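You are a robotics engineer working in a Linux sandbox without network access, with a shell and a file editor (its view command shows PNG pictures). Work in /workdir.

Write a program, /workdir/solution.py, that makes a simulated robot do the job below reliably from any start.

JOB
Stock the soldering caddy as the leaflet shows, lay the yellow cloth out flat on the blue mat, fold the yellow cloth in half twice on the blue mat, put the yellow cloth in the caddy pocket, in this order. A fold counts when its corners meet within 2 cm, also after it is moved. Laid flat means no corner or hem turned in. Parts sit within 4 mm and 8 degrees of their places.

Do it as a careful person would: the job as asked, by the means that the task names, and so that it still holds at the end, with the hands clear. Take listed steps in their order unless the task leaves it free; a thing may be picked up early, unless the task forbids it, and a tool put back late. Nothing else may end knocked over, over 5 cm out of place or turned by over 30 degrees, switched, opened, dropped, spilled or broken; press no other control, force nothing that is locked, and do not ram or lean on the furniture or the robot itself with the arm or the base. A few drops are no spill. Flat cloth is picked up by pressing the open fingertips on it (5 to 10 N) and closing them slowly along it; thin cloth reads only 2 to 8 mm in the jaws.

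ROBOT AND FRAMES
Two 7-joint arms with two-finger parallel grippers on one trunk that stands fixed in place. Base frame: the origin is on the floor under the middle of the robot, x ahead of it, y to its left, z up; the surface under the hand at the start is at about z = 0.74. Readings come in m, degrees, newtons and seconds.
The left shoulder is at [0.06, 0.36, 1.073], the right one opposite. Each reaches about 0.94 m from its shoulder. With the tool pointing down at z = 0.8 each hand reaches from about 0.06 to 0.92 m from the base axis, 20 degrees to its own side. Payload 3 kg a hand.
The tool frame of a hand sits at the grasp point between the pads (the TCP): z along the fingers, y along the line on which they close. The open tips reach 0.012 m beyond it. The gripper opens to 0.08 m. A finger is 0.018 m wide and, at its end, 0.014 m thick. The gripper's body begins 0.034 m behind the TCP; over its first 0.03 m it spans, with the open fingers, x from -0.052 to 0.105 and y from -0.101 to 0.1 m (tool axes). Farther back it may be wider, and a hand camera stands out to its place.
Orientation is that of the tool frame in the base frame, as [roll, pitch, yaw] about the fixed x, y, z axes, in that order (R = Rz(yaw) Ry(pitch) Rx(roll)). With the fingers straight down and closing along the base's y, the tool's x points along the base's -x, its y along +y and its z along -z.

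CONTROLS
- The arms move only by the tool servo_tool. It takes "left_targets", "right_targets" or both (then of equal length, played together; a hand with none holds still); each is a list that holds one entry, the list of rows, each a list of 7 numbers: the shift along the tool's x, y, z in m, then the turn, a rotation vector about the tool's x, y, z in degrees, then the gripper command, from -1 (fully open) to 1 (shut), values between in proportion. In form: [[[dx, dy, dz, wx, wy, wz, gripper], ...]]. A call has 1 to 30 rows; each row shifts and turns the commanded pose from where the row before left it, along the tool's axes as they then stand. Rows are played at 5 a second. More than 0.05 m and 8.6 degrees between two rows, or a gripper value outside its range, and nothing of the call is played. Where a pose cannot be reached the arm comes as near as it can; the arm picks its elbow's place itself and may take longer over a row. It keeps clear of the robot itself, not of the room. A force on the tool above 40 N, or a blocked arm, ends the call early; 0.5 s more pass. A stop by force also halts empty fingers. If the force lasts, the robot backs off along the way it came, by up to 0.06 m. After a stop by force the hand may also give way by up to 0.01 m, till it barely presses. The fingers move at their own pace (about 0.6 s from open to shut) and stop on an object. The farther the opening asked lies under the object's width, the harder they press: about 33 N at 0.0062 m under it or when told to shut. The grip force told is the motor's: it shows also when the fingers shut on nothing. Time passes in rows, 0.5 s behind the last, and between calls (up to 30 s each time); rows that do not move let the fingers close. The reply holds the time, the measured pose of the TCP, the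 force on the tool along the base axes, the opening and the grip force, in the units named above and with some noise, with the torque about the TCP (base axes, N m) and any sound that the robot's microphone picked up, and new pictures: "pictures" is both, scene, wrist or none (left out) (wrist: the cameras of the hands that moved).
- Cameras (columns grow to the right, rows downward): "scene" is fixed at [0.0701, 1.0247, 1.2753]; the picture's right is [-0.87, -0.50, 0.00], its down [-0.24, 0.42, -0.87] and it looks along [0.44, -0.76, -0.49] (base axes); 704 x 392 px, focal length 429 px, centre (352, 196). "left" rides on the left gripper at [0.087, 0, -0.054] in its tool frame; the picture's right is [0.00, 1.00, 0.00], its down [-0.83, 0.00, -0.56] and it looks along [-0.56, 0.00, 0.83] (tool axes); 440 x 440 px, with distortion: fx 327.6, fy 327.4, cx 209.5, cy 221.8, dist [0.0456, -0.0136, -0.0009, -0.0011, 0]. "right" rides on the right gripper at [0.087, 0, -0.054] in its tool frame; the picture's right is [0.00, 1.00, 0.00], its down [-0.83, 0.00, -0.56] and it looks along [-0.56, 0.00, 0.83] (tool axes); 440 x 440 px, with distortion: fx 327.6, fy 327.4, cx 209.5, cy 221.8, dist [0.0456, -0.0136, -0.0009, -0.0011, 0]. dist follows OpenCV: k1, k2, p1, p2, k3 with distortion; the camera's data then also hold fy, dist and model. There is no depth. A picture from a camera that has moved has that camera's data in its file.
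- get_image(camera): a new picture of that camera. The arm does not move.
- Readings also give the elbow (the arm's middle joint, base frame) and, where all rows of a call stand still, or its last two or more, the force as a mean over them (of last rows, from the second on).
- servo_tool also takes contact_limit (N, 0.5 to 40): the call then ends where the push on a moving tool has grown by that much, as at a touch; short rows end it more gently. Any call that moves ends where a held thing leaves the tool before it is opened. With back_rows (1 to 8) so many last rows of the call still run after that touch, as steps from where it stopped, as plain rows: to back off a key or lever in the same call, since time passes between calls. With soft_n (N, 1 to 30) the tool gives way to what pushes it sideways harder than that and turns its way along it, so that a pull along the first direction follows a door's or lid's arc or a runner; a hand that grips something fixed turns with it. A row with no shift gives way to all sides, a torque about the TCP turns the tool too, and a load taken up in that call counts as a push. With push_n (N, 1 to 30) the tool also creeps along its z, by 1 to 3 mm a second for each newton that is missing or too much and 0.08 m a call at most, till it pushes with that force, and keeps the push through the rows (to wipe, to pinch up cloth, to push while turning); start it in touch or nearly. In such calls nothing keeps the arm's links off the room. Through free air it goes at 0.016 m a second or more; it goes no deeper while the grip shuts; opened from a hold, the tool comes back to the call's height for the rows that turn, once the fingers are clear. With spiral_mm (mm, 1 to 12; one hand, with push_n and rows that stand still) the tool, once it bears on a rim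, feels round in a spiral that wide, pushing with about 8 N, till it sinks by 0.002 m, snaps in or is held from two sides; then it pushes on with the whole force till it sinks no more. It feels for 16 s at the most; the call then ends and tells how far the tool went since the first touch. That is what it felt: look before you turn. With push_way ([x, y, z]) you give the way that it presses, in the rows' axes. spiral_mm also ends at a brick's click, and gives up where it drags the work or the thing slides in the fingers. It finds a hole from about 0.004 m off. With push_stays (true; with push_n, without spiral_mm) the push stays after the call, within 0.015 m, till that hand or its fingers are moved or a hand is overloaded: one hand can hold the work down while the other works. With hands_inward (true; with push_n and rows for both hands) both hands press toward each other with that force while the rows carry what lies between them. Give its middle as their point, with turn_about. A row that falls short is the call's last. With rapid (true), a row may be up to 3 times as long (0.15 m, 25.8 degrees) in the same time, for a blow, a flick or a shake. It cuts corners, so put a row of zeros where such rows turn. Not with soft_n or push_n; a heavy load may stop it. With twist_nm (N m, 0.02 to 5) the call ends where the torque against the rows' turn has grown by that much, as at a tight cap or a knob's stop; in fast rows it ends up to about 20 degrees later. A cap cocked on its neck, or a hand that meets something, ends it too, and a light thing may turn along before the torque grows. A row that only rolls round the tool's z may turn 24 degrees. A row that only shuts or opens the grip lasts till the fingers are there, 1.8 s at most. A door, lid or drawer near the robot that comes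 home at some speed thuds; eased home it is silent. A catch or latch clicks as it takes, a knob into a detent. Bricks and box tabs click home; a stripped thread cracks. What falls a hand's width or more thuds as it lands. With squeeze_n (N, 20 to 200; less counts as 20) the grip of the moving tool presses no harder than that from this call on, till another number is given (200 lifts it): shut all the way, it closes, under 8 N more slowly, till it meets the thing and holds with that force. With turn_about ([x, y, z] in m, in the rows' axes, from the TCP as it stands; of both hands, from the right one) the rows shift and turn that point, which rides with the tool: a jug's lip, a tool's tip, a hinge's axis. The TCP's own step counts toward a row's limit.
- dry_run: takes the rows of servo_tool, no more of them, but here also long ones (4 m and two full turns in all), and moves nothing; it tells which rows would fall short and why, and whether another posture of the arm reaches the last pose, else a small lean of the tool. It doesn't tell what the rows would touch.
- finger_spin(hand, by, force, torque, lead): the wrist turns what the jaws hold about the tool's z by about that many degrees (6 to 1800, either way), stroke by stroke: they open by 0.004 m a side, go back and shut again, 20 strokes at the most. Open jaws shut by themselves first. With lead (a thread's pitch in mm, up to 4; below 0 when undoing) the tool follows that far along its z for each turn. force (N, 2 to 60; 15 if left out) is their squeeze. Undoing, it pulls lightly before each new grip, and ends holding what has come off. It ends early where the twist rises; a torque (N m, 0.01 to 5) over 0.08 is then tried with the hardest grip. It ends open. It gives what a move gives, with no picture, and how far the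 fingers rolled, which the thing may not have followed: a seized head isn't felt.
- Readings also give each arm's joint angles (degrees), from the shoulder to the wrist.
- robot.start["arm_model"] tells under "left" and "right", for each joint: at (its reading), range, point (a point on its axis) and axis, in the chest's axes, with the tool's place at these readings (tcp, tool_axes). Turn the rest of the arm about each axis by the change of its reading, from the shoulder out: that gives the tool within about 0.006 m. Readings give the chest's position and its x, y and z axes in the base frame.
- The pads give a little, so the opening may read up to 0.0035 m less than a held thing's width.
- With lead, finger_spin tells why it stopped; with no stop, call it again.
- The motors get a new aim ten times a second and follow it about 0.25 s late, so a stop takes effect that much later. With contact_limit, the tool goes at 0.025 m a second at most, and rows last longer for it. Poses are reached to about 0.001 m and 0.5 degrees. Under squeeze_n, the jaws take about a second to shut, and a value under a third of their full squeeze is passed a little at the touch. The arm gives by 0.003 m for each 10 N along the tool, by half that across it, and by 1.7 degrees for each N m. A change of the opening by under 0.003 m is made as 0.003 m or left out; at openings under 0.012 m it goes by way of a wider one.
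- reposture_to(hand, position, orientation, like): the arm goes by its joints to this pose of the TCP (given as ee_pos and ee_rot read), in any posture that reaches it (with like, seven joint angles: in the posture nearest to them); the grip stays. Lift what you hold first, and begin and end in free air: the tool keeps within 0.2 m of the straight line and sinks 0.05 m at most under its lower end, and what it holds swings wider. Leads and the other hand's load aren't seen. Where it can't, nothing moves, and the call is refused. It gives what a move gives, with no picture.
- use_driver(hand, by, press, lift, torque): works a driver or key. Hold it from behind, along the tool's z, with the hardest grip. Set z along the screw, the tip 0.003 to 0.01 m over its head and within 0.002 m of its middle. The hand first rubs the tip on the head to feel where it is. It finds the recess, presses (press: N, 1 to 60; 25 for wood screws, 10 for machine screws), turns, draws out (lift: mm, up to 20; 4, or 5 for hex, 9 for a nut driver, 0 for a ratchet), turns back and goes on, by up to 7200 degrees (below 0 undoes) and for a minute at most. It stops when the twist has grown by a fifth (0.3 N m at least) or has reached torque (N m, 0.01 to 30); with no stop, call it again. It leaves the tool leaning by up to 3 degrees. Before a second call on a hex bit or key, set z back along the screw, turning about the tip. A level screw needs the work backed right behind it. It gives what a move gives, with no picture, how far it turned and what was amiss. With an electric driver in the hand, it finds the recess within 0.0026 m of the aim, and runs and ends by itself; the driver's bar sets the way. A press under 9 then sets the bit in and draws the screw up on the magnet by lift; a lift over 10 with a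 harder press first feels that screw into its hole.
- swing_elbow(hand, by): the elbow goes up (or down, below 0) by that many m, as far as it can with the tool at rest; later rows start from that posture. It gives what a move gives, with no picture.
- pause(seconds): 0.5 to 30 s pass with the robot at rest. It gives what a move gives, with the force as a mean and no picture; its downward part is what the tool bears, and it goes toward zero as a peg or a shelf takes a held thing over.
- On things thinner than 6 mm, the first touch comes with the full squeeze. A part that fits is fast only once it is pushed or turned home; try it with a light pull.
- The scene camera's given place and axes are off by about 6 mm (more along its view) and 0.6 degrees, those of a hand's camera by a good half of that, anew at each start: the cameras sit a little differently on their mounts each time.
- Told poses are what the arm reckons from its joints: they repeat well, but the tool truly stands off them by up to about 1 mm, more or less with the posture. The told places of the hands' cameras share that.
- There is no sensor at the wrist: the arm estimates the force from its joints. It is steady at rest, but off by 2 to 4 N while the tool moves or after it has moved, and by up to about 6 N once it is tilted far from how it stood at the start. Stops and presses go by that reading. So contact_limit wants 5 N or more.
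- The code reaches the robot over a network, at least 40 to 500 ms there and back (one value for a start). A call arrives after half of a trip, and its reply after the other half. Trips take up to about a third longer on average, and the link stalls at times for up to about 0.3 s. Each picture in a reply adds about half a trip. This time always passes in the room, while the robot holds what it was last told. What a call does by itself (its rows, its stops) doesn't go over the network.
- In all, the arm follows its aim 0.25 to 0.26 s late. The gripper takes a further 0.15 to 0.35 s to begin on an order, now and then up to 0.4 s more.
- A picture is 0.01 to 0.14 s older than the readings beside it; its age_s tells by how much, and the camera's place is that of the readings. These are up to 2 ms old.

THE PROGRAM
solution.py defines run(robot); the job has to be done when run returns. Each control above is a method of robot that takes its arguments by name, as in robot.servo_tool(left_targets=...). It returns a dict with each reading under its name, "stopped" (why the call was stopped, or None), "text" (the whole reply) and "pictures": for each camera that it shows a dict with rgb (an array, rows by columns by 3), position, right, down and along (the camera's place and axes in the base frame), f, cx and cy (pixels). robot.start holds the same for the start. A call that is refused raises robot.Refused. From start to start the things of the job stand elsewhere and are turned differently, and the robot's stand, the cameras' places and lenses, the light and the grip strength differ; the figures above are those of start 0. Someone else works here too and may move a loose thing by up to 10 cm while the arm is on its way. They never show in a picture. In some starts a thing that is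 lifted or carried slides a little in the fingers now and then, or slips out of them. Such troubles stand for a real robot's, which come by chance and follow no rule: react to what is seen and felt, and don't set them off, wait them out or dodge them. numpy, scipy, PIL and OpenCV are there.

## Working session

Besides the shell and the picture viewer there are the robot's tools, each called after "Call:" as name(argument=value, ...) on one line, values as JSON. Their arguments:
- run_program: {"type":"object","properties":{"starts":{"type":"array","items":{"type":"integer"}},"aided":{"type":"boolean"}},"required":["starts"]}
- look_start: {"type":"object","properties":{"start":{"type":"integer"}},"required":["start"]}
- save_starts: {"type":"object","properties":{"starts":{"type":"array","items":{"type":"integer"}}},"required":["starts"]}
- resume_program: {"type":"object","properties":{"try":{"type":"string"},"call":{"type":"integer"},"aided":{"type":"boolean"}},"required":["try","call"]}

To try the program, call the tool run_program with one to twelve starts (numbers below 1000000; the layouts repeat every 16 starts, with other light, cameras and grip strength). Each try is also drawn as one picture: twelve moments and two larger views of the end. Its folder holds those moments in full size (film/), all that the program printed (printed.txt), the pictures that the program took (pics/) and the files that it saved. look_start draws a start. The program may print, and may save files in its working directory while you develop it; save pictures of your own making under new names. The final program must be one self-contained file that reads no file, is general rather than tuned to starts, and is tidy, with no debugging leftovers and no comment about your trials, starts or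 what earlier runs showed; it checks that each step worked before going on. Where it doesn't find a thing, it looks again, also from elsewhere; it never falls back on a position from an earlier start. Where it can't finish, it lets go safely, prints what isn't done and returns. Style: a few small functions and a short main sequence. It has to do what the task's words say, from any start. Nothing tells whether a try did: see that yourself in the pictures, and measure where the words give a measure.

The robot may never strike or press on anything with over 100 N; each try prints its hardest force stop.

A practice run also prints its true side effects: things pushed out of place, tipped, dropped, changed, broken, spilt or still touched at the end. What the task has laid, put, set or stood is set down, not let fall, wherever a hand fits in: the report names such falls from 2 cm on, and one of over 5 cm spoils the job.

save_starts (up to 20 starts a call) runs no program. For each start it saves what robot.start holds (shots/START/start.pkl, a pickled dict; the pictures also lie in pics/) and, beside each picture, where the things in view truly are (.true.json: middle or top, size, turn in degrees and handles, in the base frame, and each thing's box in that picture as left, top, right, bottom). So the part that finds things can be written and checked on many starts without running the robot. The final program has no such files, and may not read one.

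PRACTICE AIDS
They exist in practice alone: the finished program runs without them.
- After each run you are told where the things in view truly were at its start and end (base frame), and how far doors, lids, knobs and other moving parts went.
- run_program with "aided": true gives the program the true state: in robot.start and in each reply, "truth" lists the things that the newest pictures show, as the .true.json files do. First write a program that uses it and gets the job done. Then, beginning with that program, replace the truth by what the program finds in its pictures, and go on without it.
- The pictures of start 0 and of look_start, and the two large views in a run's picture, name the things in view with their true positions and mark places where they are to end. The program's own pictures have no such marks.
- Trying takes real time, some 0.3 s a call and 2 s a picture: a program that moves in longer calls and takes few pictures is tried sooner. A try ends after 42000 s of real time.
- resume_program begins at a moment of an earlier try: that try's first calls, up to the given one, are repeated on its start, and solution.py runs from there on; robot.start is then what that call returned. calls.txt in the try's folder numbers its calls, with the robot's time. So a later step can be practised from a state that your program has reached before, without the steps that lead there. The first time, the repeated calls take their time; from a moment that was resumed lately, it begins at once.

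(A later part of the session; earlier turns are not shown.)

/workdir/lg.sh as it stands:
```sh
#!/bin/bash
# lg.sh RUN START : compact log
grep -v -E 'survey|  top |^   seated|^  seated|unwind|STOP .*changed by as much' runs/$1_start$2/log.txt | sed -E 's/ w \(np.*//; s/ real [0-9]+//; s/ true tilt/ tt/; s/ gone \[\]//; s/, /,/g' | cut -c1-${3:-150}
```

```bash
cd /workdir && cat ld.py | head -40; python3 t_sp.py 051; python3 t_force.py 051 | tail -40 | cut -c1-170
```

```text
# ld.py RUN starts.. : per-attempt summary of the folding part
import sys,re,numpy as np
R=sys.argv[1]
for s in sys.argv[2:]:
    T=open(f'runs/{R}_start{s}/log.txt').read(); print('==',s); out=''; n=0; t=0
    for l in T[max(T.find('END stock'),0):].split('\n'):
        if l.startswith('state'): out+='%d'%(100*float(l.split('open ')[1].split()[0]))
        elif l.startswith('  laid'): out+=('' if 'True' in l else 'n')+('' if float(l.split()[4])==0 else l.split()[5][0])
        elif l.startswith('slid back'): out+=' sl%.1f'%(1000*float(re.findall(r' w ([0-9.]+)',l)[0]))
        elif l.startswith('  PINCH'): out+='x'
        elif l.startswith('  plan'): out+='P'
        elif l.startswith('  sweep'): out+='S'
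        elif l.startswith('  fetch'): out+='F'
        elif l.startswith('  wipe'): out+='~'
        elif l.startswith('lip grip'): out+=' L'+l.split()[2]+':'+'/'.join('%.1f'%(float(x)*1000) for x in re.findall(r' w ([0-9.]+)',l))+' '
        elif l.startswith('HEIGHTS'): out+=' H'+l[l.index('['):].replace(', ',',').replace(' true ','').replace(' t ','@').split('.')[0]+' '
        elif l.startswith('  gate'): out+=' G'+re.sub(r'-?[0-9.]+(e-?[0-9]+)?',lambda m:'%.0f'%(1000*float(m[0])),l[7:]).replace(', ',',')+'\n  '
        elif l.startswith('pinched') and re.match(r'pinched (Ridge [12]|HemRidge)',l) and len(re.findall(r' w ([0-9.]+)',l))==2: out+=' w'+'/'.join('%.1f'%(float(x)*1000) for x in re.findall(r' w ([0-9.]+)',l))
        elif l.startswith('  STOP') and 'changed by as much' not in l: out+='^' if 'left the tool' in l else '!'
        elif l.startswith(('ONCE','TWICE','POCKET')): out+=' '+re.sub(r' xy .*\]\] ',' ',l).replace(', ',',').split(' top')[0].replace(' gaps','')
        elif 'folded?' in l: out+=l.replace('.0,',',').replace('.0]',']').replace(', ',',').replace('folded? ','').replace(' missing ','m')[1:]+'\n  '
    print('  '+out)
flip True
 both adj from 0-0.6               n  6  from 0.43 to 0.77  q [0.51 0.59 0.84 0.9  0.94]  >=.87:  3 >=.96: 1
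 both adj from 0.6-0.85            n 27  from 0.72 to 0.86  q [0.4  0.92 0.96 0.98 0.99]  >=.87: 21 >=.96: 14
 both adj from 0.85-1.1            n 41  from 0.95 to 0.95  q [0.94 0.96 0.97 0.99 0.99]  >=.87: 40 >=.96: 31
 both diag                         n  1  from 0.56 to 0.58  q [0.58 0.58 0.58 0.58 0.58]  >=.87:  0 >=.96: 0
 left corner, other 0.03-0.05      n 16  from 0.54 to 0.74  q [0.54 0.64 0.78 0.85 0.92]  >=.87:  4 >=.96: 1
 left corner, other 0.05-0.08      n 21  from 0.55 to 0.70  q [0.42 0.56 0.71 0.87 0.95]  >=.87:  6 >=.96: 2
 left corner, other 0.08-1         n 14  from 0.54 to 0.62  q [0.38 0.46 0.62 0.78 0.85]  >=.87:  1 >=.96: 0
 right corner, other 0.03-0.05     n 10  from 0.60 to 0.77  q [0.56 0.65 0.82 0.94 0.96]  >=.87:  5 >=.96: 2
 right corner, other 0.05-0.08     n  9  from 0.62 to 0.79  q [0.7  0.73 0.75 0.8  0.97]  >=.87:  2 >=.96: 2
 right corner, other 0.08-1        n  3  from 0.75 to 0.79  q [0.75 0.76 0.78 0.82 0.84]  >=.87:  0 >=.96: 0
 none                              n 19  from 0.41 to 0.60  q [0.44 0.54 0.6  0.69 0.76]  >=.87:  0 >=.96: 0
flip False
 both adj from 0-0.6               n  3  from 0.46 to 0.59  q [0.48 0.49 0.5  0.65 0.74]  >=.87:  0 >=.96: 0
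 both adj from 0.6-0.85            n  3  from 0.67 to 0.89  q [0.87 0.88 0.88 0.9  0.92]  >=.87:  3 >=.96: 0
 both diag                         n  1  from 0.39 to 0.46  q [0.46 0.46 0.46 0.46 0.46]  >=.87:  0 >=.96: 0
 left corner, other 0.03-0.05      n  7  from 0.63 to 0.66  q [0.38 0.53 0.69 0.82 0.82]  >=.87:  0 >=.96: 0
 left corner, other 0.05-0.08      n  8  from 0.58 to 0.73  q [0.64 0.68 0.74 0.79 0.81]  >=.87:  0 >=.96: 0
 left corner, other 0.08-1         n  6  from 0.59 to 0.58  q [0.46 0.56 0.6  0.66 0.66]  >=.87:  0 >=.96: 0
 right corner, other 0.05-0.08     n  3  from 0.52 to 0.52  q [0.35 0.42 0.54 0.63 0.68]  >=.87:  0 >=.96: 0
 right corner, other 0.08-1        n  4  from 0.63 to 0.61  q [0.51 0.58 0.64 0.66 0.69]  >=.87:  0 >=.96: 0
 none                              n 16  from 0.44 to 0.52  q [0.38 0.45 0.49 0.63 0.68]  >=.87:  0 >=.96: 0
stretch -0.3 -0.15 2 force stops 0
stretch -0.15 -0.1 5 force stops 2
stretch -0.1 -0.05 19 force stops 11
stretch -0.05 0 35 force stops 7
stretch 0 0.05 42 force stops 3
stretch 0.05 1 212 force stops 2
l by stretch [(np.float64(0.04), 2, 0), (np.float64(0.08), 12, 0), (np.float64(0.12), 41, 0), (np.float64(0.16), 50, 0), (np.float64(0.2), 65, 1), (np.float64(0.24), 48, 
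r by stretch [(np.float64(-0.16), 4, 1), (np.float64(-0.12), 14, 8), (np.float64(-0.08), 23, 7), (np.float64(-0.04), 26, 6), (np.float64(0.0), 46, 1), (np.float64(0.04), 
051t777 Pinch r -0.05 0.424 0.109 48 16 [0.48, -0.42] 2
051t777 Pinch r -0.07 0.388 0.073 45 10 [0.44, -0.46] 2
051t777 Pinch r -0.06 0.444 0.129 44 16 [0.5, -0.29] 2
051t777 Pinch r -0.1 0.368 0.053 52 14 [0.42, -0.28] 2
051t779 Pinch r -0.05 0.416 0.101 50 15 [0.48, -0.34] 2
051t780 Pinch r -0.14 0.33 0.015 50 16 [0.39, -0.31] 2
051t781 Pinch r -0.03 0.435 0.12 57 16 [0.5, -0.34] 1
051t781 Pinch r -0.01 0.423 0.108 45 16 [0.48, -0.44] 2
051t781 Pinch r -0.07 0.398 0.083 54 14 [0.46, -0.4] 2
051t781 Pinch r 0.07 0.552 0.237 53 4 [0.6, -0.24] 2
051t781 Pinch r -0.08 0.39 0.075 53 11 [0.45, -0.42] 2
051t786 Pinch r -0.02 0.447 0.132 54 12 [0.5, -0.28] 1
051t788 Pinch r -0.11 0.361 0.046 58 16 [0.42, -0.39] 2
051t788 Pinch r 0.0 0.472 0.157 56 16 [0.53, -0.33] 2
051t788 Pinch r -0.09 0.369 0.054 49 16 [0.43, -0.37] 2
051t788 Pinch r -0.08 0.39 0.075 52 16 [0.45, -0.4] 2
051t789 Pinch l 0.21 0.678 0.12 40 5 [0.55, -0.1] 2
051t789 Pinch r -0.1 0.368 0.053 53 16 [0.42, -0.27] 2
051t790 Pinch r -0.07 0.398 0.083 51 16 [0.45, -0.42] 2
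051t790 Pinch r -0.0 0.466 0.151 50 12 [0.51, -0.23] 1
051t790 Pinch r 0.01 0.476 0.161 66 16 [0.53, -0.29] 1
051t790 Pinch r -0.1 0.374 0.059 48 15 [0.41, -0.49] 2
051t790 Pinch r -0.08 0.379 0.064 53 12 [0.43, -0.46] 2
051t790 Pinch r -0.05 0.423 0.108 53 1 [0.47, -0.45] 2
051t792 Pinch r -0.01 0.459 0.144 48 4 [0.52, -0.32] 2
```

```bash
cd /workdir && python3 ld.py 051 777 779 784 790 | cut -c1-420
```

```text
== 777
  2626S50P65P!x65P!x65S38Pl52P43Pr62P!n93~ H[8,0,0,8][9,1,1,15]@784  L1:2.2  H[12,0,0,8][1,1,1,15]@835  L1:2.2  H[12,0,0,11][1,1,1,14]@881  L1:2.2  G22 [21,4,19,36] [12,0,0,11] 0 -6
  P98 H[18,12,0,11][21,14,1,15]@975  L1:1.8/2.0  H[12,11,0,6][15,14,1,6]@1028  L1:2.0  H[8,11,0,5][11,13,1,5]@1090  L1:1.5  H[10,10,0,4][12,13,1,5]@1138  G10 [2,1,12,1] [10,10,0,4] 1 46
  P99 H[0,0,0,9][1,1,1,15]@1200  L1:1.5  H[0,0,0,8][1,1,1,7]@1237  G4 [4,-1,3,12] [0,0,0,8] 2 41
   w2.2/2.8 ONCE [2,6,292,294,297,299] z [6,10,6,5] [5.3,0.2,1.5,0.8]m[4,3,1,1] 1.006
   sl3.2 w3.2/2.1 TWICE [22,25,32,34,35,46] z [1,1,1,7] [10.7,18.6,15.6,8.6]m[4,9,24,11] 1.107
  28S30S33P^n64Pl75P^l83Pl82Pl92~ H[11,5,4,2][2,7,5,2]@1664  L1:2.1  H[10,6,4,0][2,8,5,1]@1716  L1:2.7  H[12,5,5,2][2,8,5,1]@1774  L1:2.1  H[12,5,4,1][2,8,5,1]@1830  G7 [21,-0,10,3] [12,5,4,1] 0 44
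  P^96~ H[8,14,0,7][1,17,1,1]@1897  L1:1.7  L1:6.2  H[10,7,0,8][1,9,1,1]@1964  L1:5.3  H[12,7,0,7][1,9,1,1]@2017  L1:2.2  H[13,6,0,6][1,9,1,1]@2068  G11 [19,0,20,5] [13,6,0,6] 1 38
  P100 H[1,14,9,10][2,17,12,13]@2128  L1:1.7  L1:1.8  H[3,4,8,4][2,5,12,6]@2192  G7 [6,5,4,2] [3,4,8,4] 2 50
   w2.8/2.8 ONCE [5,14,293,295,296,299] z [1,5,14,1] [2.9,0.1,1.4,2.3]m[2,4,0,0] 1.01
   sl2.5 sl2.7 sl2.9 w2.9/2.9x ONCE [10,12,263,264,266,267] z [1,5,13,1] [-24.6,-2.3,-23.3,-1.8]m[3,2,2,1] 0.894
  46S39Pnl46S31S^43Pnl37Sx37S46P78P!!!n83Pl83P!nl69Pl71S40Pnl57Pl76P!n88~~ H[11,14,1,12][9,17,1,1]@2990  L1:2.9/2.2  G23 [36,0,49,2] [11,14,1,12] 0 -4
  P95 H[12,14,8,6][1,20,15,7]@3085  L1:2.0  L1:2.7  H[13,10,8,7][1,13,14,8]@3158  L1:2.2  H[12,12,10,7][1,13,15,8]@3208  L1:2.2  H[14,12,12,5][1,13,16,8]@3262  G20 [18,-3,29,2] [14,12,12,5] 2 50
  Pl
== 779
  2020S28S35P77P!nl69Pn69S39Pl56S56P54P^l72Pl85P97 H[0,9,7,14][1,10,16,15]@943  L1:1.8  H[0,8,13,7][1,11,16,6]@990  G14 [6,18,3,8] [0,8,13,6] 0 63
  P96 H[0,16,15,5][4,1,1,1]@1053  L1:2.6/2.3  H[1,21,14,4][3,2,1,1]@1102  L1:2.6/2.3  H[0,18,15,4][3,2,1,1]@1149  L1:2.6  G24 [37,-12,18,5] [0,18,15,4] 1 51
  Pl95 H[2,0,12,16][1,2,13,14]@1258  L1:1.8  H[2,0,11,8][1,2,13,7]@1299  G20 [33,8,6,5] [2,0,11,8] 2 24
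  Pl87~ H[8,10,0,12][10,12,1,1]@1384  L1:2.3/1.8  H[0,9,0,10][1,10,1,1]@1435  L1:1.8  H[0,8,0,11][1,11,1,1]@1483  G12 [11,-1,2,14] [0,8,0,11] 3 50
   w2.3/2.6 ONCE [10,11,286,287,296,297] z [10,4,4,1] [4.9,2.3,2.4,2.1]m[4,4,1,1] 1.007
   sl3.4 w3.4/5.2 TWICE [5,10,14,15,19,19] z [16,9,7,9] [4.8,1.5,5.9,-1.7]m[8,5,1,8] 1.017
   L4:5.7/3.6  POCKET [6,10,12,15,15,18] z [31,23,21,27] [7.9,16,4,17.7]m[5,5,2,16] 1.096
  26F36P52P81Pl99~ H[14,5,0,14][17,6,1,13]@1874  L1:1.8/1.8  H[8,4,0,7][11,6,1,5]@1923  L1:1.3  H[10,5,2,6][11,6,1,4]@1982  L1:1.8  H[2,5,1,7][4,6,1,4]@2039  G8 [2,-0,6,1] [2,4,1,6] 0 68
   w2.9/3.1 ONCE [4,8,293,294,295,296] z [16,9,1,12] [4.9,1.7,5.1,1]m[3,4,1,1] 1.018
   sl2.9 sl3.9 w3.9/2.3 TWICE [13,14,21,35,39,43] z [4,12,1,1] [4.1,-1.8,7.3,-1.7]m[6,3,2,6] 1.007
  26S^26S28S^30S37Px36P36S33P^88~ H[6,6,10,18][9,10,4,19]@2493  L1:1.8/6.0  H[2,6,7,24][3,10,7,25]@2543  L1:2.1  H[1,6,12,17][3,10,12,18]@2590  L1:1.8  H[0,5,12,12][3,10,12,12]@2633  G21 [2,15,12,26] [0,5,12,12] 0 22
  P96 H[5,0,4,7][4,1,1,1]@2695  G13 [10,4,18,11] [5,0,4,6] 1 20
  P^98 H[10,8,12,14][11,13,16,15]@2764  L1:1.8/1.8  H[6,7,11,7][7,13,16,6]@2819  G8 [1,3,9,6] [6,7,11,6] 2 53
   w3.1/3.1 ONCE [21,21,284,287,289,292] z [8,6,21,1] [8,-1.2,4.4,1.1]m[3,6,0,1] 1.021
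  51S39P^nl47Pr80Pnr65Pr91~ H[12,11,7,8][1,1,6,1]@3125 ^ L1:5.2  H[12,12,6,7][1,1,6,1]@3177  L1:2.3  H[10,11,5,6][1,1,6,1]@3232  L1:2.3  H[12,14,6,6][1,2,6,1]@3284  G16 [21,16,17,13] [12,14,6,6] 2 41
  P
== 784
  3232P42Pn46Pn42Pn48S32P^n30S42P^67P97 H[10,10,0,10][12,23,1,14]@932  L1:1.7/1.7  G28 [1,39,1,-2] [10,10,0,10] 0 51
  Pr98 H[8,16,0,8][9,18,1,12]@1030 ! L1:0.0  H[9,16,0,9][10,18,1,12]@1084 ! L1:0.0  H[10,16,0,8][10,18,1,12]@1142 ! L1:0.0  H[9,15,0,8][9,18,1,12]@1199  G9 [-4,-4,5,20] [9,15,0,8] 1 41
  P!x98~ H[7,16,0,8][7,18,1,12]@1269 ! L1:0.0  H[8,16,0,8][8,18,1,12]@1330  L1:1.4  L1:1.2  H[7,15,0,8][5,17,1,12]@1401  G10 [8,6,4,17] [6,15,0,8] 2 39
   w2.9/2.6 ONCE [8,14,283,289,290,295] z [14,9,1,13] [3.1,1.3,3.1,-0.1]m[3,8,1,1] 1.006
   sl2.9 sl3.5 w3.5/2.0 TWICE [8,22,23,25,28,32] z [12,4,7,23] [5,3.7,6,0.5]m[7,4,4,6] 1.034
   L4:3.2/5.2  POCKET [2,13,14,17,18,20] z [15,18,19,25] [5.4,5.7,6.5,4.5]m[7,4,1,3] 1.065
  26F39P^68P28S42S34Pl71P94 H[10,6,8,12][7,1,7,18]@1863  L1:2.3/1.7  H[13,6,8,1][12,1,7,5]@1928  L1:7.0  H[0,6,9,1][1,1,8,4]@1985  G17 [29,8,12,6] [0,6,9,1] 0 59
  P95~ H[0,16,2,6][-19,5,3,9]@2069 ! H[0,16,2,4][-19,5,3,9]@2105 ! H[0,15,2,4][-19,5,3,9]@2143  G19 [37,13,7,11] [0,15,2,4] 1 35
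  P!x96~ H[0,14,2,5][-19,5,3,9]@2207 ! H[0,16,2,5][-19,5,3,9]@2249 ! H[0,15,3,5][-19,5,3,9]@2291  G19 [34,15,7,13] [0,15,3,4] 2 35
  P!x96~ H[0,16,2,4][-19,5,3,9]@2351 ! H[0,16,2,5][-19,5,3,9]@2390 ! H[0,15,3,6][-19,5,3,9]@2428  G18 [37,14,6,11] [0,15,3,6] 3 35
  P!x96~ H[0,15,2,4][-20,5,3,9]@2497 ! H[0,15,2,5][-20,5,3,9]@2542 ! H[0,16,2,5][-20,5,3,9]@2582 ! H[0,15,2,5][-20,5,3,9]@2627  G20 [43,14,7,6] [0,15,2,5] 4 35
  P!x96~ H[0,15,2,4][-19,5,3,9]@2687 ! H[0,15,2,6][-19,5,3,9]@2726 ! H[0,15,2,5][-19,5,3,9]@2767  G20 [35,13,7,14] [0,15,2,5] 4 35
  Pr93 H[16,10,8,8][17,3,9,14]@2837  L1:1.7  H[7,9,8,10][8,2,9,13]@2890  L1:1.7  H[3,8,8,7][4,2,9,13]@2938  G15 [16,21,3,2] [3,8,8,7] 4 45
   w2.9/2.9 ONCE [13,28,273,275,295,297] z [5,17,8,9] [5.5,1.4,3.1,-2]m[3,5,2,1] 0.999
  x ONCE [12,28,260,270,276,286] z [7,13,2,8] [-0.8,-0.6,-0.1,-0.2]m[5,9,1,1] 0.983
  x50S39Pl77Pl86P!x86P!x
== 790
  2424S35Pnl53Pn80P!nl67S62Px61Px59S!31Pn46Pnl46Px47S!42Pnl82Px80Pnl66S42P57P!n55P74P!x74Px67S38P^37P50P!!!n50P!n48S39Pn80P^95~ H[8,3,10,9][1,1,11,1]@1562  L1:2.3  H[12,2,10,7][1,1,11,4]@1613  L1:2.0  H[12,4,8,7][1,1,11,4]@1664  L1:2.0  H[14,3,9,7][1,1,11,4]@1709  G17 [22,25,12,14] [14,3,9,6] 0 26
  P98~ H[10,12,12,6][23,15,12,3]@1784  L1:2.0  H[15,14,12,4][17,16,13,3]@1827  L1:1.6  L1:1.6  H[14,9,10,5][14,12,10,3]@1890  L1:1.6  H[15,11,11,5][14,12,11,3]@1935  G12 [-2,10,9,2] [15,11,11,4] 1 23
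  Px97 H[16,12,4,5][14,14,4,3]@1984  L1:2.0  H[14,12,7,5][14,14,7,3]@2039  L1:1.6  H[16,14,10,5][15,14,11,3]@2087  L1:1.6  H[11,14,12,5][15,15,13,3]@2136  G17 [9,15,17,0] [11,14,12,4] 2 23
  P!x98 H[10,16,12,5][15,15,13,3]@2172  L1:1.6  L1:1.6  H[12,22,14,5][15,23,15,3]@2231  L1:1.6/7.8 ^ L1:0.8  G107 [113,-8,140,-1] [12,22,14,5] 3 -1
  Pl63P97 H[13,2,2,5][17,3,1,1]@2390  L1:1.2  H[16,2,3,7][17,3,1,1]@2435  L1:1.6  H[15,3,2,6][17,4,1,1]@2483  L1:1.6  H[13,4,3,6][14,4,1,1]@2524  G8 [2,5,7,11] [13,4,3,6] 4 37
  P99 H[8,0,8,10][13,1,9,10]@2583  L1:1.6/1.6  H[3,0,8,8][5,1,8,10]@2626  G10 [2,1,9,6] [3,0,8,8] 4 38
   w2.7/2.7 ONCE [5,20,282,286,297,300] z [1,14,10,7] [3.9,2.5,2.4,-0.2]m[5,3,1,1] 1.008
   sl3.1 w3.1/2.0 TWICE [3,14,14,38,39,42] z [3,3,16,16] [6.6,-1,5.9,-0.5]m[8,3,2,8] 1.02
   L4:2.0/3.5  POCKET [23,24,95,97,103,106] z [44,23,15,52]30F32P^nl34P19S36Pn37Pl67P94~ H[4,2,14,16][1,4,1,2]@3106  L1:2.0  H[4,1,16,15][1,5,1,1]@3149  L1:2.3  H[3,0,14,15][1,5,1,1]@3189  L1:2.3  H[3,0,7,16][1,5,1,1]@3230  G20 [25,20,28,1] [3,0,6,16] 1 -4
  P^
```

```bash
cd /workdir && ./lg.sh 051 780 | sed -n '1,/END stock/p' | cut -c1-170 | tail -50; for s in 781 784 786 790; do echo == $s; grep -nE "STOP" runs/051_start$s/log.txt | grep -v "changed by as much" | cut -c1-120 | awk '{print}' | grep -E " (6[5-9]|[789][0-9])(\.[0-9])? N" ; done; grep -h STOP runs/051_start784/log.txt | cut -c1-130 | grep -v "changed by" | head -30
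```

```text
   flux bottle again 0.73 moved [-0.1 -0.2  0. ] at [0.343,0.622,0.754] tilt 90 err [-0.5,0.3,-0.0] tt 90
  plan flux bottle 3.36 75 99 pick [0.339,0.622,0.767,-11.713,-31.093,7.545] 0.1078 put [0.398,0.62,0.785,-15.536,57.954,15.007] 0.0160 w [0.028,0.04]
   flux bottle again 0.92 moved [-0.5  0.1 -0. ] at [0.343,0.622,0.754] tilt 90 err [-1.0,0.4,-0.0] tt 90
  gripped 0.0280 t 1014.1 | l [0.3391,0.6225,0.7676] F [0.0,-1.7,0.5] w 0.0264
  in hand 0.96 foot [-2.1,-4.2,-1.7] turn [-0.1,0.8,-0.3] w 0.0264
   flux bottle held at [0.384,0.616,0.828] tilt 1 err [-0.4,-0.4,-0.2] tt 1
  down 0.0023 t 1023.4 | l [0.3987,0.625,0.7862] F [-3.6,-1.6,-1.9] w 0.0264
== flux bottle t 1026.8
  plan flux bottle 5.01 461 206 pick [0.384,0.62,0.793,0.0,-0.0,-90.0] 0.0966 put [0.511,0.174,0.807,0.0,-0.0,-149.976] 0.0118 w [0.028,0.04]
   flux bottle again 0.66 moved [0.7 0.8 0. ] at [0.385,0.621,0.78] tilt 0 err [-0.8,-0.3,0.5] tt 0
  gripped 0.0280 t 1040.7 | l [0.3856,0.6209,0.7925] F [0.6,-0.5,-1.9] w 0.0275
  in hand 0.48 foot [-0.7,-0.9,1.0] turn [-0.4,-0.6,0.0] w 0.0272
   flux bottle held at [0.51,0.173,0.844] tilt 0 err [0.1,0.4,-1.1] tt 0
  hole [-0.1,-0.1,0.0]
  down 0.0008 t 1050.2 | l [0.5111,0.1741,0.8057] F [-1.2,-1.8,3.0] w 0.0272
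== solder tube t 1053.9
  plan solder tube 5.08 684 206 pick [0.543,0.479,0.809,0.0,-0.0,-60.0] 0.1769 put [0.511,0.236,0.823,0.0,-0.0,-44.976] 0.0074 w [0.02,0.032]
   solder tube again 0.86 moved [-0.  -0.1  0. ] at [0.543,0.479,0.779] tilt 0 err [-0.7,0.1,0.0] tt 0
  gripped 0.0200 t 1066.1 | l [0.5431,0.4789,0.8091] F [-0.8,-2.0,-1.5] w 0.0198
  in hand 0.62 foot [0.6,-1.5,-1.6] turn [-0.3,1.3,-0.0] w 0.0198
   solder tube held at [0.511,0.236,0.842] tilt 0 err [0.2,-0.3,-0.2] tt 0
  hole [-0.2,-0.3,0.0]
  down 0.0021 t 1073.6 | l [0.511,0.2355,0.823] F [0.1,-1.1,3.1] w 0.0198
== braid box t 1077.3
  plan braid box 5.33 83 10 pick [0.524,0.58,0.783,-0.0,0.0,0.436] 0.0470 put [0.463,0.174,0.797,0.0,0.0,0.024] 0.0100 w [0.048,0.06]
   braid box again 0.65 moved [ 0.2 -0.4 -0.7] at [0.524,0.58,0.765] tilt 1 err [-0.2,0.7,-0.7] tt 0
  gripped 0.0480 t 1089.5 | l [0.5236,0.5791,0.7824] F [-0.6,-1.1,1.3] w 0.0472
  in hand 0.00 foot [-0.9,0.7,-0.5] turn [0.0,-0.1,0.0] w 0.0472
   braid box held at [0.463,0.175,0.83] tilt 0 err [0.5,0.6,-0.7] tt 2
  hole [-0.1,-0.3,0.0]
  down 0.0180 t 1097.5 | l [0.4627,0.1739,0.8129] F [0.5,-1.6,-1.9] w 0.0472
  spiral -0.0001 t 1115.8 | l [0.4598,0.1766,0.7948] F [-1.7,-14.5,6.4] w 0.047
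== mask bottle t 1119.7
   mask bottle again 0.83 moved [-0.  0.  0.] at [0.425,0.5,0.752] tilt 90 err [-0.4,-0.1,-0.0] tt 90
  plan mask bottle 2.78 153 91 pick [0.425,0.5,0.767,26.929,-19.462,25.957] 0.0180 put [0.457,0.587,0.776,-15.53,57.955,15.001] 0.0188 w [0.024,0.036]
   mask bottle again 0.90 moved [-0.4 -0.3  0. ] at [0.424,0.5,0.752] tilt 90 err [-0.7,-0.4,-0.0] tt 90
  gripped 0.0240 t 1135.0 | l [0.4244,0.4993,0.7676] F [-0.5,-4.0,-0.7] w 0.0221
  in hand 0.86 foot [-8.2,1.2,-2.2] turn [0.1,5.5,0.2] w 0.0217
   mask bottle held at [0.44,0.583,0.824] tilt 6 err [-1.3,-0.2,-0.5] tt 0
  STOP 1143.3 stopped in row 1 (left hand): the held thing left the tool; the commanded pose is now the 
  down 0.0280 t 1143.3 | l [0.4618,0.5848,0.8052] F [-4.2,-1.3,-1.4] w 0.0168
== mask bottle t 1160.3
   mask bottle again 0.84 moved [-0.  -0.2 -0. ] at [0.398,0.567,0.752] tilt 90 err [-0.2,-0.2,-0.0] tt 90
  plan mask bottle 2.96 111 90 pick [0.398,0.567,0.767,-4.995,-32.848,19.541] 0.1207 put [0.457,0.587,0.776,-42.426,42.426,45.0] 0.0136 w [0.024,0.036
   mask bottle again 0.81 moved [-0.3  0.1 -0. ] at [0.398,0.567,0.752] tilt 90 err [-0.5,-0.1,-0.0] tt 90
  gripped 0.0240 t 1180.0 | l [0.3981,0.5674,0.7661] F [1.4,-2.3,1.1] w 0.0226
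  in hand 0.85 foot [-0.6,-6.1,-1.4] turn [-0.0,4.6,-0.0] w 0.0226
   mask bottle held at [0.446,0.576,0.824] tilt 5 err [-0.8,-0.4,-0.7] tt 2
  down 0.0027 t 1191.6 | l [0.4555,0.5914,0.7785] F [-5.0,1.8,-1.1] w 0.0226
END stock t 1196.4 | l [0.4562,0.591,0.935] F [-2.6,0.0,-0.7] w 0.0365 | r [0.42,-0.6603,1.1003] F [-0.4,1.5,0.7] w 0.08
== 781
236:  STOP 914.9 stopped in row 7 (left hand): the force on the tool passed its limit at 79 N (the readings
== 784
455:  STOP 2080.4 stopped in row 5 (left hand): the force on the tool passed its limit at 69 N (the readings
461:  STOP 2117.1 stopped in row 4 (left hand): the force on the tool passed its limit at 65 N (the readings
485:  STOP 2217.5 stopped in row 5 (left hand): the force on the tool passed its limit at 68 N (the readings
524:  STOP 2400.8 stopped in row 5 (left hand): the force on the tool passed its limit at 70 N (the readings
550:  STOP 2507.2 stopped in row 5 (left hand): the force on the tool passed its limit at 77 N (the readings
598:  STOP 2736.8 stopped in row 5 (left hand): the force on the tool passed its limit at 68 N (the readings
== 786
187:  STOP 638.6 stopped in row 6 (left hand): the force on the tool passed its limit at 81 N (the readings
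192:  STOP 660.1 stopped in row 7 (left hand): the force on the tool passed its limit at 70 N (the readings
== 790
229:  STOP 840.6 stopped in row 16 (right hand): the force on the tool passed its limit at 66 N (the readin
290:  STOP 1159.7 stopped in row 7 (left hand): the force on the tool passed its limit at 70 N (the readings
  STOP 745.7 stopped in row 16 (left hand): the held thing left the tool; the commanded pose is now the
  STOP 826.5 stopped in row 16 (left hand): the held thing left the tool; the commanded pose is now the
  STOP 1039.8 stopped in row 5 (left hand): the force on the tool passed its limit at 43 N (the readings
  STOP 1096.6 stopped in row 5 (left hand): the force on the tool passed its limit at 45 N (the readings
  STOP 1152.9 stopped in row 5 (left hand): the force on the tool passed its limit at 46 N (the readings
  STOP 1206.9 stopped in row 7 (left hand): the force on the tool passed its limit at 47 N (the readings
  STOP 1280.1 stopped in row 5 (left hand): the force on the tool passed its limit at 46 N (the readings
  STOP 1601.2 stopped in row 16 (left hand): the held thing left the tool; the commanded pose is now the
  STOP 2080.4 stopped in row 5 (left hand): the force on the tool passed its limit at 69 N (the readings
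  STOP 2117.1 stopped in row 4 (left hand): the force on the tool passed its limit at 65 N (the readings
  STOP 2150.5 stopped in row 7 (left hand): the force on the tool passed its limit at 44 N (the readings
  STOP 2217.5 stopped in row 5 (left hand): the force on the tool passed its limit at 68 N (the readings
  STOP 2260.2 stopped in row 5 (left hand): the force on the tool passed its limit at 60 N (the readings
  STOP 2298.3 stopped in row 7 (left hand): the force on the tool passed its limit at 48 N (the readings
  STOP 2362.0 stopped in row 4 (left hand): the force on the tool passed its limit at 56 N (the readings
  STOP 2400.8 stopped in row 5 (left hand): the force on the tool passed its limit at 70 N (the readings
  STOP 2435.7 stopped in row 7 (left hand): the force on the tool passed its limit at 49 N (the readings
  STOP 2507.2 stopped in row 5 (left hand): the force on the tool passed its limit at 77 N (the readings
  STOP 2552.3 stopped in row 4 (left hand): the force on the tool passed its limit at 55 N (the readings
  STOP 2592.5 stopped in row 4 (left hand): the force on the tool passed its limit at 54 N (the readings
  STOP 2634.5 stopped in row 6 (left hand): the force on the tool passed its limit at 52 N (the readings
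  STOP 2698.9 stopped in row 4 (left hand): the force on the tool passed its limit at 56 N (the readings
  STOP 2736.8 stopped in row 5 (left hand): the force on the tool passed its limit at 68 N (the readings
  STOP 3188.9 stopped in row 7 (left hand): the force on the tool passed its limit at 45 N (the readings
  STOP 3211.2 stopped in row 1 (left hand): the force on the tool passed its limit at 42 N (the readings
```

```bash
cd /workdir && python3 ld.py 051 780 781 783 785 786 788 789 792 | sed -E 's/ONCE \[([0-9]+,[0-9]+)[^]]*\] z \S+ \S+ [0-9.]+/ONCE \1/; s/(TWICE|POCKET) \[[^]]*,([0-9]+)\] z \S+ \S+ [0-9.]+/\1 \2/; s/ G([0-9]+) (\S+) \S+ ([0-9]+) \S+/ G\1 \2/; s/  +/ /g; s/@[0-9]+ L/ L/g' | tr -d '\n' | sed -E 's/== /\n== /g; s/(POCKET [0-9]+)/\1\n   /g' | cut -c1-900
```

```text
== 780 2828S42Pl63P100 H[0,2,0,10][1,4,1,14] L1:1.8 H[0,2,0,8][1,4,1,10]@1415 G3 [4,1,3,2] w2.9/2.6 ONCE 3,10 sl3.4 w3.4/2.1 TWICE 17 27S39Pl41P38Pl42S38Pnl35P^l64P!n87 H[16,11,4,21][2,14,1,27] L1:2.2/6.7 H[14,12,0,26][1,14,1,28] L1:2.2/4.4 H[14,12,0,25][1,14,1,26]@2015 ^ L1:6.0/7.6 H[14,11,0,24][1,14,1,26]@2066 G20 [16,7,23,25] P^93 H[0,12,20,12][1,1,1,14] L1:3.0 L1:0.0 G24 [36,13,35,1] P^95 H[2,0,0,4][5,1,1,1]@2245 G15 [11,4,23,4] P96 H[12,10,9,10][14,15,10,15] L1:1.6/1.6 H[9,8,8,6][10,15,10,8] L1:1.6 H[12,11,8,5][13,15,10,7] L1:1.6 H[10,13,8,6][11,15,10,7]@2467 G5 [6,2,9,-3] P96 H[11,0,0,6][1,1,1,1] L1:2.1 H[14,0,0,10][2,1,1,2] L1:2.7/2.3 H[13,0,0,14][1,1,1,3] L1:2.2/2.2 H[14,0,0,14][2,1,1,3]@2698 G12 [18,-1,18,-7] P96 H[12,5,9,12][14,16,15,14] L1:1.6/1.6 H[8,6,8,8][10,16,15,9] L1:1.8 H[7,8,8,7][8,16,15,8]@2875 G6 [10,-3,10,-3] w2.7/2.7 ONCE 12,13 sl3.5 w3.5/2.5 TWICE 30 26S^39Pl64P96
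    
== 781 2727S35P63P43S27S!25S40Pn38S36Pl57P!n56P!n67S47P^^^n62P!x62P!x62P!x62S49Pnr54P!l74Pn79P85P!!n83P96~ H[18,4,12,6][20,5,13,12] L1:1.7 H[10,4,12,8][12,5,13,11] L1:1.7 H[12,4,11,7][14,6,12,12] L1:1.7 H[7,4,12,6][8,5,12,12]@1450 G6 [2,3,8,4] P94~ H[0,0,0,12][2,1,1,13] L1:1.7 H[0,0,0,6][2,1,1,7]@1568 G8 [8,1,12,14] w2.8/2.8 ONCE 3,9 sl3.4 w3.4/2.2 TWICE 20 L4:6.2/3.6 POCKET 16
    26F35P43Pr91~ H[6,3,4,7][1,4,5,8]@1877 G19 [23,26,7,30] P95 H[14,11,8,12][22,17,9,14]@1943 ! L1:39.8/40.0 H[14,10,8,10][18,17,9,13] L1:1.7 H[12,10,9,11][15,17,9,13] L1:1.7 H[20,11,8,10][22,17,9,13]@2094 G16 [16,18,4,15] P^98 H[2,0,0,4][1,1,1,6]@2156 G9 [3,4,7,16] w2.8/2.5 ONCE 6,9 sl3.4 w3.4/2.5 TWICE 19 L4:5.6/2.8 POCKET 16
    
== 783 3131S42P52Pnr63P100 H[10,4,0,13][13,5,1,16] L1:1.7/1.7 H[5,4,1,12][6,5,1,13] L1:1.7 H[5,4,2,6][6,5,1,7]@691 G5 [0,4,-1,1] w2.7/2.5 ONCE 5,6 sl3.4 w3.4/2.1 TWICE 16 L4:4.4/3.4 POCKET 14
    26F37P67Pl99 H[7,7,12,11][9,8,13,14] L1:1.7/1.7 H[2,7,12,7][5,8,13,7]@1015 G4 [3,2,3,1] w2.7/2.3 ONCE 6,11 sl4.0 w4.0/2.1 TWICE 15 L4:4.2/3.4 POCKET 13
    25F40P^44Pl62Pl93 H[16,0,6,11][7,1,7,13] L1:2.7/1.9 H[11,2,6,4][2,1,7,4] L1:2.9 H[14,0,5,4][2,1,6,4] L1:2.9 H[14,0,5,3][3,1,7,4]@1513 G20 [29,4,5,29] P99~ H[12,16,1,8][15,18,1,9] L1:2.1 L1:1.7 H[6,1,1,8][10,2,1,7]@1674 G5 [1,2,2,4] w2.9/2.5 ONCE 8,8 sl3.2 w3.2/2.1 TWICE 21 L4:3.6/2.9 POCKET 17
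    26F38P56P98 H[8,3,12,12][14,1,11,15] L1:1.7/1.7 H[6,4,12,8][7,1,11,9]@2005 G8 [2,8,0,1] ^ w2.7/2.1 ONCE 11,11 sl3.4 w3.4/2.3 TWICE 21 L4:4.0/3.6 POCKET 21
    26F37P56Pl87 H[6,6,26,10][7,6,30,1] L1:0.0/1.9 G30 [4,39,18,39] Pl87Pl95 H[8,0,13,12][7,3,1,1] L1:2.1 L1:0.0/0.0 H[8,0,14,12][7,2,5,1] L1:2.3 L1:0.0/0.0 H[7,2,17,12][7,1,3,1] L1:3.8 L1:0.0 H[7,0,21,14][8,1,5,1]@2636 G16 [5,-2,37,13] P^97~~ H[0,8,10,1][4,9,11,1]@2718 G7 [5,3,3,14] P99 H[12,3,11,10][12,3,12,12] L1:1.7/1.7 H[5,2,12,2][6,3,12,3]@2824 G5 [1,3,2,-2] ^ w2.9/2.5 ONCE 6,10 ^ sl3.2 w3.2/1.9 TWICE 22 26S43Pr72P99 H[9,5,6,8][15,1,5,7] L1:1.9 H[0,5,5,6][1,1,5,8]@3103 G8 [7,0,-0,10] w2.7/2.5 ONCE 7,10 sl3.6 w3.6/2.1 TWICE 16 L4:4.0/3.6 POCKET 13
    
== 785 2828S41P^65P!x65P^99 H[16,2,0,14][18,4,1,16] L1:2.2/1.9 H[10,2,0,4][10,3,1,6] L1:1.9 H[5,4,0,4][5,4,1,5]@680 G4 [1,1,-1,3] w3.0/2.2 ONCE 6,6 sl1.9 sl2.6 sl3.0 w3.0/2.2 TWICE 20 26S41P^75P^98 H[12,2,0,7][13,1,1,7] L1:1.9 H[8,0,0,7][8,1,1,7] L1:1.9 H[7,2,0,5][6,1,1,5]@1058 G5 [1,-0,4,3] w3.0/3.0 ONCE 5,10 sl3.7 w3.7/3.7 TWICE 19 L4:3.0/4.1 POCKET 62
    28F36P^67P97 H[12,6,12,2][14,5,17,2] L1:1.5 H[10,4,14,2][11,5,17,2] L1:1.9 H[11,6,10,2][11,5,17,2] L1:1.9 H[10,6,12,2][10,4,17,2]@1502 G12 [1,13,4,4] P99~ H[11,2,5,7][12,1,7,1] L1:1.9 H[0,2,6,7][2,1,7,1]@1629 G20 [2,-0,2,25] P99 H[14,0,10,4][15,1,16,5] L1:1.9 H[9,0,10,4][10,1,16,4] L1:4.1 H[8,0,9,3][9,1,16,4] L1:2.2 H[8,0,9,6][9,1,16,6]@1845 G15 [4,15,0,-1] P98~ H[10,0,4,8][11,1,5,1] L1:1.9 H[0,2,4,8][1,1,5,1]@1969 G19 [2,-2,12,20] P^r99 H[10,0,11,6][10,1,18,7] L1:2.6 H[11,0,11,6][13,1,18,6] L1:1.9 H[7,0,10,5][9,1,18,6]@2128 G16 [2,15,3,-0] P^98~ H[10,0,1,8][12,1,5,1] L1:1.9 H[2,0,2,8][4,1,5,1]@2280 G19 [1,2,12,18] P96 H[12,11,12,5][13,1,18,5] L1:1.9 H[10,12,11,5][11,1,18,5] L1:1.9 H[10,13,12,5][10,1,19,5] L1:1.9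 H[10,13,12,4][11,1,19,5]@2509 G15 [14,12,5,3] w2.2/2.2 ONCE 5,23 ^ sl3.0 w3.0/2.2 TWICE 31 L4:4.1/3.3 POCKET 16
    
== 786 2828S39P75P!x75P!x75Pn69P!x69P!x69S!41P^l81P98 H[0,0,2,9][4,1,11,13] L1:1.9 H[0,0,2,7][3,1,11,9]@877 G6 [4,9,6,5] ^ w2.5/2.8 ONCE 2,12 sl4.1 w4.1/2.2 TWICE 16 L4:4.4/3.8 POCKET 12
    26F36Pnl40P^36Px36S49P76P^33S41P72P^94 H[10,15,8,13][10,3,1,16] L1:2.5 L1:0.0/1.9 H[10,15,12,9][8,9,1,10] L1:1.9 H[5,8,11,4][2,8,1,6]@1644 G11 [13,17,-0,7] P99 H[8,7,0,13][12,9,1,18] L1:1.9/1.8 H[0,7,0,10][2,9,1,12]@1767 G4 [1,5,2,2] ^ w2.4/2.5 ONCE 5,12 sl4.7 w4.7/2.2 TWICE 16 L4:4.8/3.7 POCKET 14
    26F37P^r75P97~~ H[8,5,0,7][1,6,1,10]@2121 G22 [5,14,9,36] P99 H[9,10,5,10][13,13,1,13] L1:1.9/1.9 H[0,10,6,8][4,13,1,9]@2240 G8 [3,6,6,-0] w3.8/3.1 ONCE 6,7 sl2.8 sl2.8 sl3.0 w3.0/5.0 TWICE 17 L4:6.7/3.6 POCKET 16
    
== 788 3232P48P84P!nl82Px78P^84 H[10,0,28,8][1,2,36,10] L1:2.7 G31 [8,36,42,30] Px81P82P^95~ H[7,0,14,10][4,2,14,9] L1:0.0 L1:3.2/1.6 H[9,2,10,12][1,2,8,1] L1:2.9 H[16,2,11,12][1,2,9,1] L1:2.9 H[18,0,17,14][1,2,16,1]@1209 G16 [16,2,28,11] P35S31S50P!nl64Pr73Pr76P!nl72Pr57S41Pl60P97 H[0,2,2,7][1,1,5,8]@1745 G9 [1,6,1,17] w2.9/2.2 ONCE 4,12 sl3.8 w3.8/2.2 TWICE 18 L4:6.3/2.7 POCKET 10
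    26F34S28S36P90~ H[4,7,10,4][4,9,1,1]@2133 G20 [18,22,13,14] P94 H[0,5,9,13][7,5,9,12] L1:2.0 H[0,5,8,5][6,5,8,6]@2245 G10 [2,3,6,16] ^ w8.3/2.9^ ONCE 8,44 33P^48S30S28S^40P^x38S^30S38Pn75P!n74Pl88~ H[12,14,8,10][14,15,6,12] L1:1.8/0.0 G30 [6,17,37,1] P96~ H[2,0,0,2][1,1,1,8]@2871 G10 [5,1,10,21] w3.1/2.5 ONCE 4,5 x ONCE 4,5 x48S38Pl95~ H[5,4,12,0][1,7,9,2]@3107 G16 [4,5,18,19] P97 H[5,15,8,16][4,16,11,17] L1:1.8 H[4,14,8,6][4,16,10,8]@3240 G10 [5,8,5,14] w2.7/2.9 ONCE 12,12 sl4.0 w4.0/2.2 TWICE 14 L4:4.5/3.1 POCKET 14
    
== 789 2727S27S^26S26S42P60S56P!38S34P72Px69P35S25S31Pnl50Pr55P!n69Pr79Pnr71Pl92 H[5,13,6,14][6,1,1,15] L1:2.1 L1:1.8 H[0,10,6,14][3,1,1,13] L1:1.8 H[1,10,6,8][3,1,1,9]@1196 G15 [16,25,19,5] P96 H[18,0,0,2][20,1,1,9] L1:1.8 H[12,0,0,2][14,1,1,9] L1:4.9 H[10,0,0,1][11,1,1,9] L1:1.8 H[6,0,0,2][7,1,1,8]@1413 G6 [3,4,10,4] w2.9/2.6 ONCE 13,15 w2.9/2.1x ONCE 11,14 46S37P26S39P77P96~ H[0,10,7,10][1,12,5,1]@1743 G19 [0,7,14,24] P88 H[4,11,22,8][6,1,9,11]@1803 G33 [44,-10,31,4] Pl97~ H[14,6,0,8][16,7,1,2] L1:1.8 H[16,7,0,9][16,7,1,4] L1:1.8 H[8,7,0,9][11,8,1,4] L1:1.8 H[10,6,0,10][10,8,1,5]@2019 G17 [2,6,17,22] P98~ H[8,1,8,10][1,3,4,11] L1:1.8 H[9,1,8,5][1,3,4,5]@2135 G18 [19,10,10,17] Pl98~ H[7,7,0,9][11,7,1,4] L1:1.8 H[0,6,2,10][1,7,1,5]@2265 G16 [6,7,12,12] P98~ H[8,0,8,8][1,1,4,11] L1:2.3 H[8,0,8,10][2,1,4,11] L1:2.1 H[8,0,7,8][4,1,4,11] L1:2.3 H[10,0,7,8][11,1,4,11]@2504 G14 [14,8,14,7] ^ 
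    
== 792 2525S39P^n67Px68Pl92 H[5,2,3,7][1,4,3,1]@605 G18 [11,-1,19,21] P100 H[0,14,10,14][2,16,12,15] L1:2.5 H[1,13,11,12][3,15,13,1] L1:2.5 H[0,14,12,12][2,15,13,1] L1:2.2 H[0,12,12,12][1,15,13,1]@814 G14 [9,-2,22,10] Pr78Pl92 H[2,14,12,2][9,14,14,2] L1:1.9 H[0,7,12,3][-2,6,14,2]@977 G7 [5,2,12,21] Px95 H[0,7,3,2][-2,6,4,2]@1035 G10 [5,3,24,20] P!x94 H[0,7,10,2][-2,6,1,2]@1092 G15 [4,7,35,17] Px94 H[0,6,0,1][-2,6,1,2]@1150 G15 [3,14,22,17] S34Pn57Pl59P56Pl57P60P^83~ H[0,0,12,7][12,11,1,6]@1540 G42 [-42,76,18,28] P93 H[7,7,12,8][16,2,1,9] L1:2.2 H[8,10,12,8][12,1,1,9] L1:1.9 H[3,10,13,8][6,1,1,9]@1722 G13 [7,15,15,14] w2.8/2.5 ONCE 9,16 sl3.7 w3.7/2.2 TWICE 22 L4:4.3/2.8 POCKET 23
    26F38P49P84P^100 H[4,7,0,7][5,11,1,8]@2083 G13 [5,16,5,6] P99~ H[11,10,0,11][2,11,1,13] L1:1.9/1.9 H[5,5,0,4][1,1,1,5]@2222 G10 [10,7,6,1] w2.8/2.5 ONCE 6,6 sl3.4 w3.4/2.2 TWICE 21 L4:4.7/3.4 POCKET 17
    
```

```bash
cd /workdir && ./lg.sh 051 780 | sed -n '1,/END stock/p' | grep -E "^==|plan |STOP|down|NOT|gripped|held|none|no " | cut -c1-150 | sed -E 's/\| l .* F/F/; s/ pick.*put/ put/' | head -90
```

```text
== flux bottle t 67.5
  plan flux bottle 5.21 27 218 put [0.449,0.62,0.754,-0.0,0.0,0.767] 0.0766 w [0.028,0.04]
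  gripped 0.0280 t 85.0 F [-1.7,-0.3,2.2] w 0.0269
   flux bottle held at [0.445,0.62,0.804] tilt 90 err [0.4,0.9,-0.3] tt 90
  down 0.0025 t 95.5 F [-1.5,-1.8,0.6] w 0.0269
== swab box t 99.6
  plan swab box 4.02 77 158 put [0.601,0.586,0.798,-38.971,-22.5,-60.0] 0.0172 w [0.042,0.054]
  gripped 0.0420 t 115.3 F [-2.4,2.8,-0.3] w 0.0413
   swab box held at [0.604,0.58,0.829] tilt 0 err [0.3,-0.5,0.9] tt 0
  down 0.0036 t 126.1 F [-0.5,2.6,1.5] w 0.0413
== swab box t 129.5
  plan swab box 5.15 94 127 put [0.563,0.174,0.821,0.0,-0.0,0.024] 0.1300 w [0.042,0.054]
  gripped 0.0420 t 140.4 F [-0.3,-1.0,1.0] w 0.0413
  STOP 143.6 stopped in row 11 (left hand): the held thing left the tool; the commanded pose is now the
   swab box held at [0.57,0.237,0.905] tilt 0 err [37.5,-89.1,142.5] tt 90
== swab box t 179.2
== cleaner bottle t 184.9
  plan cleaner bottle 5.34 445 200 put [0.604,0.62,0.806,-0.0,0.0,0.0] 0.0372 w [0.04,0.052]
  gripped 0.0400 t 197.5 F [-1.2,-1.5,0.4] w 0.0392
  STOP 199.1 stopped in row 4 (left hand): the held thing left the tool; the commanded pose is now the 
   cleaner bottle held at [0.522,0.408,0.915] tilt 0 err [4.7,14.1,118.7] tt 0
== swab box t 209.8
== paste jar t 220.7
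  plan paste jar 5.00 57 213 put [0.604,0.54,0.775,-0.0,0.0,-15.0] 0.0379 w [0.034,0.046]
  gripped 0.0340 t 232.7 F [-0.4,0.6,0.8] w 0.0335
   paste jar held at [0.605,0.54,0.813] tilt 0 err [0.8,-0.0,-0.1] tt 0
  down 0.0030 t 240.6 F [-0.4,0.3,0.9] w 0.0335
== swab box t 244.7
== tinner pot t 247.2
  plan tinner pot 4.98 161 206 put [0.604,0.62,0.766,0.0,0.0,-76.89] 0.0320 w [0.045,0.057]
  gripped 0.0450 t 264.9 F [-0.7,1.6,0.9] w 0.045
   tinner pot held at [0.605,0.62,0.807] tilt 0 err [-0.1,0.7,-1.9] tt 3
  down 0.0024 t 273.0 F [-0.1,-1.5,0.4] w 0.0445
== swab box t 276.6
== braid box t 279.6
  plan braid box 5.24 72 202 put [0.524,0.58,0.783,-0.0,-0.0,-0.0] 0.0490 w [0.048,0.06]
  gripped 0.0480 t 292.8 F [0.4,-2.2,0.8] w 0.0472
   braid box held at [0.525,0.579,0.816] tilt 0 err [0.3,0.1,-1.6] tt 1
  down 0.0017 t 303.5 F [0.5,-2.0,2.5] w 0.0472
== swab box t 307.1
== solder tube t 309.7
  plan solder tube 4.97 622 211 put [0.544,0.48,0.809,0.0,0.0,-90.0] 0.0460 w [0.02,0.032]
  gripped 0.0200 t 323.1 F [-0.4,-0.8,2.3] w 0.02
   solder tube held at [0.545,0.481,0.829] tilt 0 err [0.1,0.6,0.2] tt 0
  down 0.0025 t 331.1 F [-0.3,-1.8,0.5] w 0.02
== swab box t 334.8
== mask bottle t 338.1
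  plan mask bottle 4.64 57 203 put [0.422,0.498,0.759,-14.956,26.006,29.903] 0.0092 w [0.024,0.036]
  gripped 0.0240 t 355.1 F [-2.1,-1.3,0.5] w 0.023
   mask bottle held at [0.425,0.501,0.802] tilt 90 err [-0.6,0.6,-0.1] tt 90
  down 0.0031 t 364.6 F [-1.7,-0.7,0.9] w 0.023
== swab box t 368.4
== swab box t 402.3
== swab box t 443.2
== swab box t 480.3
== swab box t 520.0
== swab box t 566.1
== swab box t 605.7
== swab box t 626.2
== swab box t 675.5
== swab box t 713.6
== swab box t 755.1
== swab box t 798.6
  plan swab box 2.68 74 110 put [0.484,0.487,0.815,-45.0,0.0,-90.0] 0.0074 w [0.042,0.054]
  gripped 0.0420 t 828.0 F [-0.4,-2.6,1.4] w 0.0409
   swab box held at [0.485,0.48,0.828] tilt 0 err [-0.1,0.7,0.3] tt 1
  down 0.0036 t 838.2 F [-1.7,1.9,1.2] w 0.0407
== swab box t 841.6
  plan swab box 4.97 47 63 put [0.563,0.174,0.829,0.0,-0.0,0.024] 0.1443 w [0.042,0.054]
  gripped 0.0420 t 855.3 F [-1.0,-0.6,-0.6] w 0.041
   swab box held at [0.562,0.174,0.842] tilt 0 err [0.4,0.1,1.0] tt 0
  down 0.0024 t 864.1 F [0.0,0.2,0.6] w 0.0408
== cleaner bottle t 897.1
  plan cleaner bottle 5.33 421 202 put [0.563,0.236,0.819,0.0,0.0,-74.976] 0.0254 w [0.04,0.052]
  gripped 0.0400 t 912.3 F [-0.7,-1.9,2.9] w 0.0385
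   cleaner bottle held at [0.562,0.236,0.849] tilt 0 err [-0.1,-0.3,0.4] tt 1
  down 0.0027 t 921.5 F [0.3,-2.2,0.0] w 0.0385
== flux bottle t 925.0
  plan flux bottle 5.03 60 201 put [0.389,0.62,0.756,-0.0,0.0,1.586] 0.0737 w [0.028,0.04]
  gripped 0.0280 t 942.6 F [1.2,-1.6,-0.3] w 0.0268
   flux bottle held at [0.384,0.621,0.804] tilt 90 err [0.4,0.8,1.1] tt 87
  down 0.0032 t 950.1 F [-0.4,-1.0,1.2] w 0.0268
== flux bottle t 954.1
  plan flux bottle 3.69 93 174 put [0.38,0.622,0.793,-22.526,-38.956,-30.038] 0.1141 w [0.028,0.04]
  gripped 0.0280 t 965.1 F [-1.4,-2.2,-2.7] w 0.0271
  STOP 966.8 stopped in row 6 (left hand): the held thing left the tool; the commanded pose is now the 
   flux bottle held at [0.382,0.619,0.929] tilt 82 err [37.9,-3.3,174.9] tt 90
== flux bottle t 994.6
  plan flux bottle 3.36 75 99 put [0.398,0.62,0.785,-15.536,57.954,15.007] 0.0160 w [0.028,0.04]
  gripped 0.0280 t 1014.1 F [0.0,-1.7,0.5] w 0.0264
```

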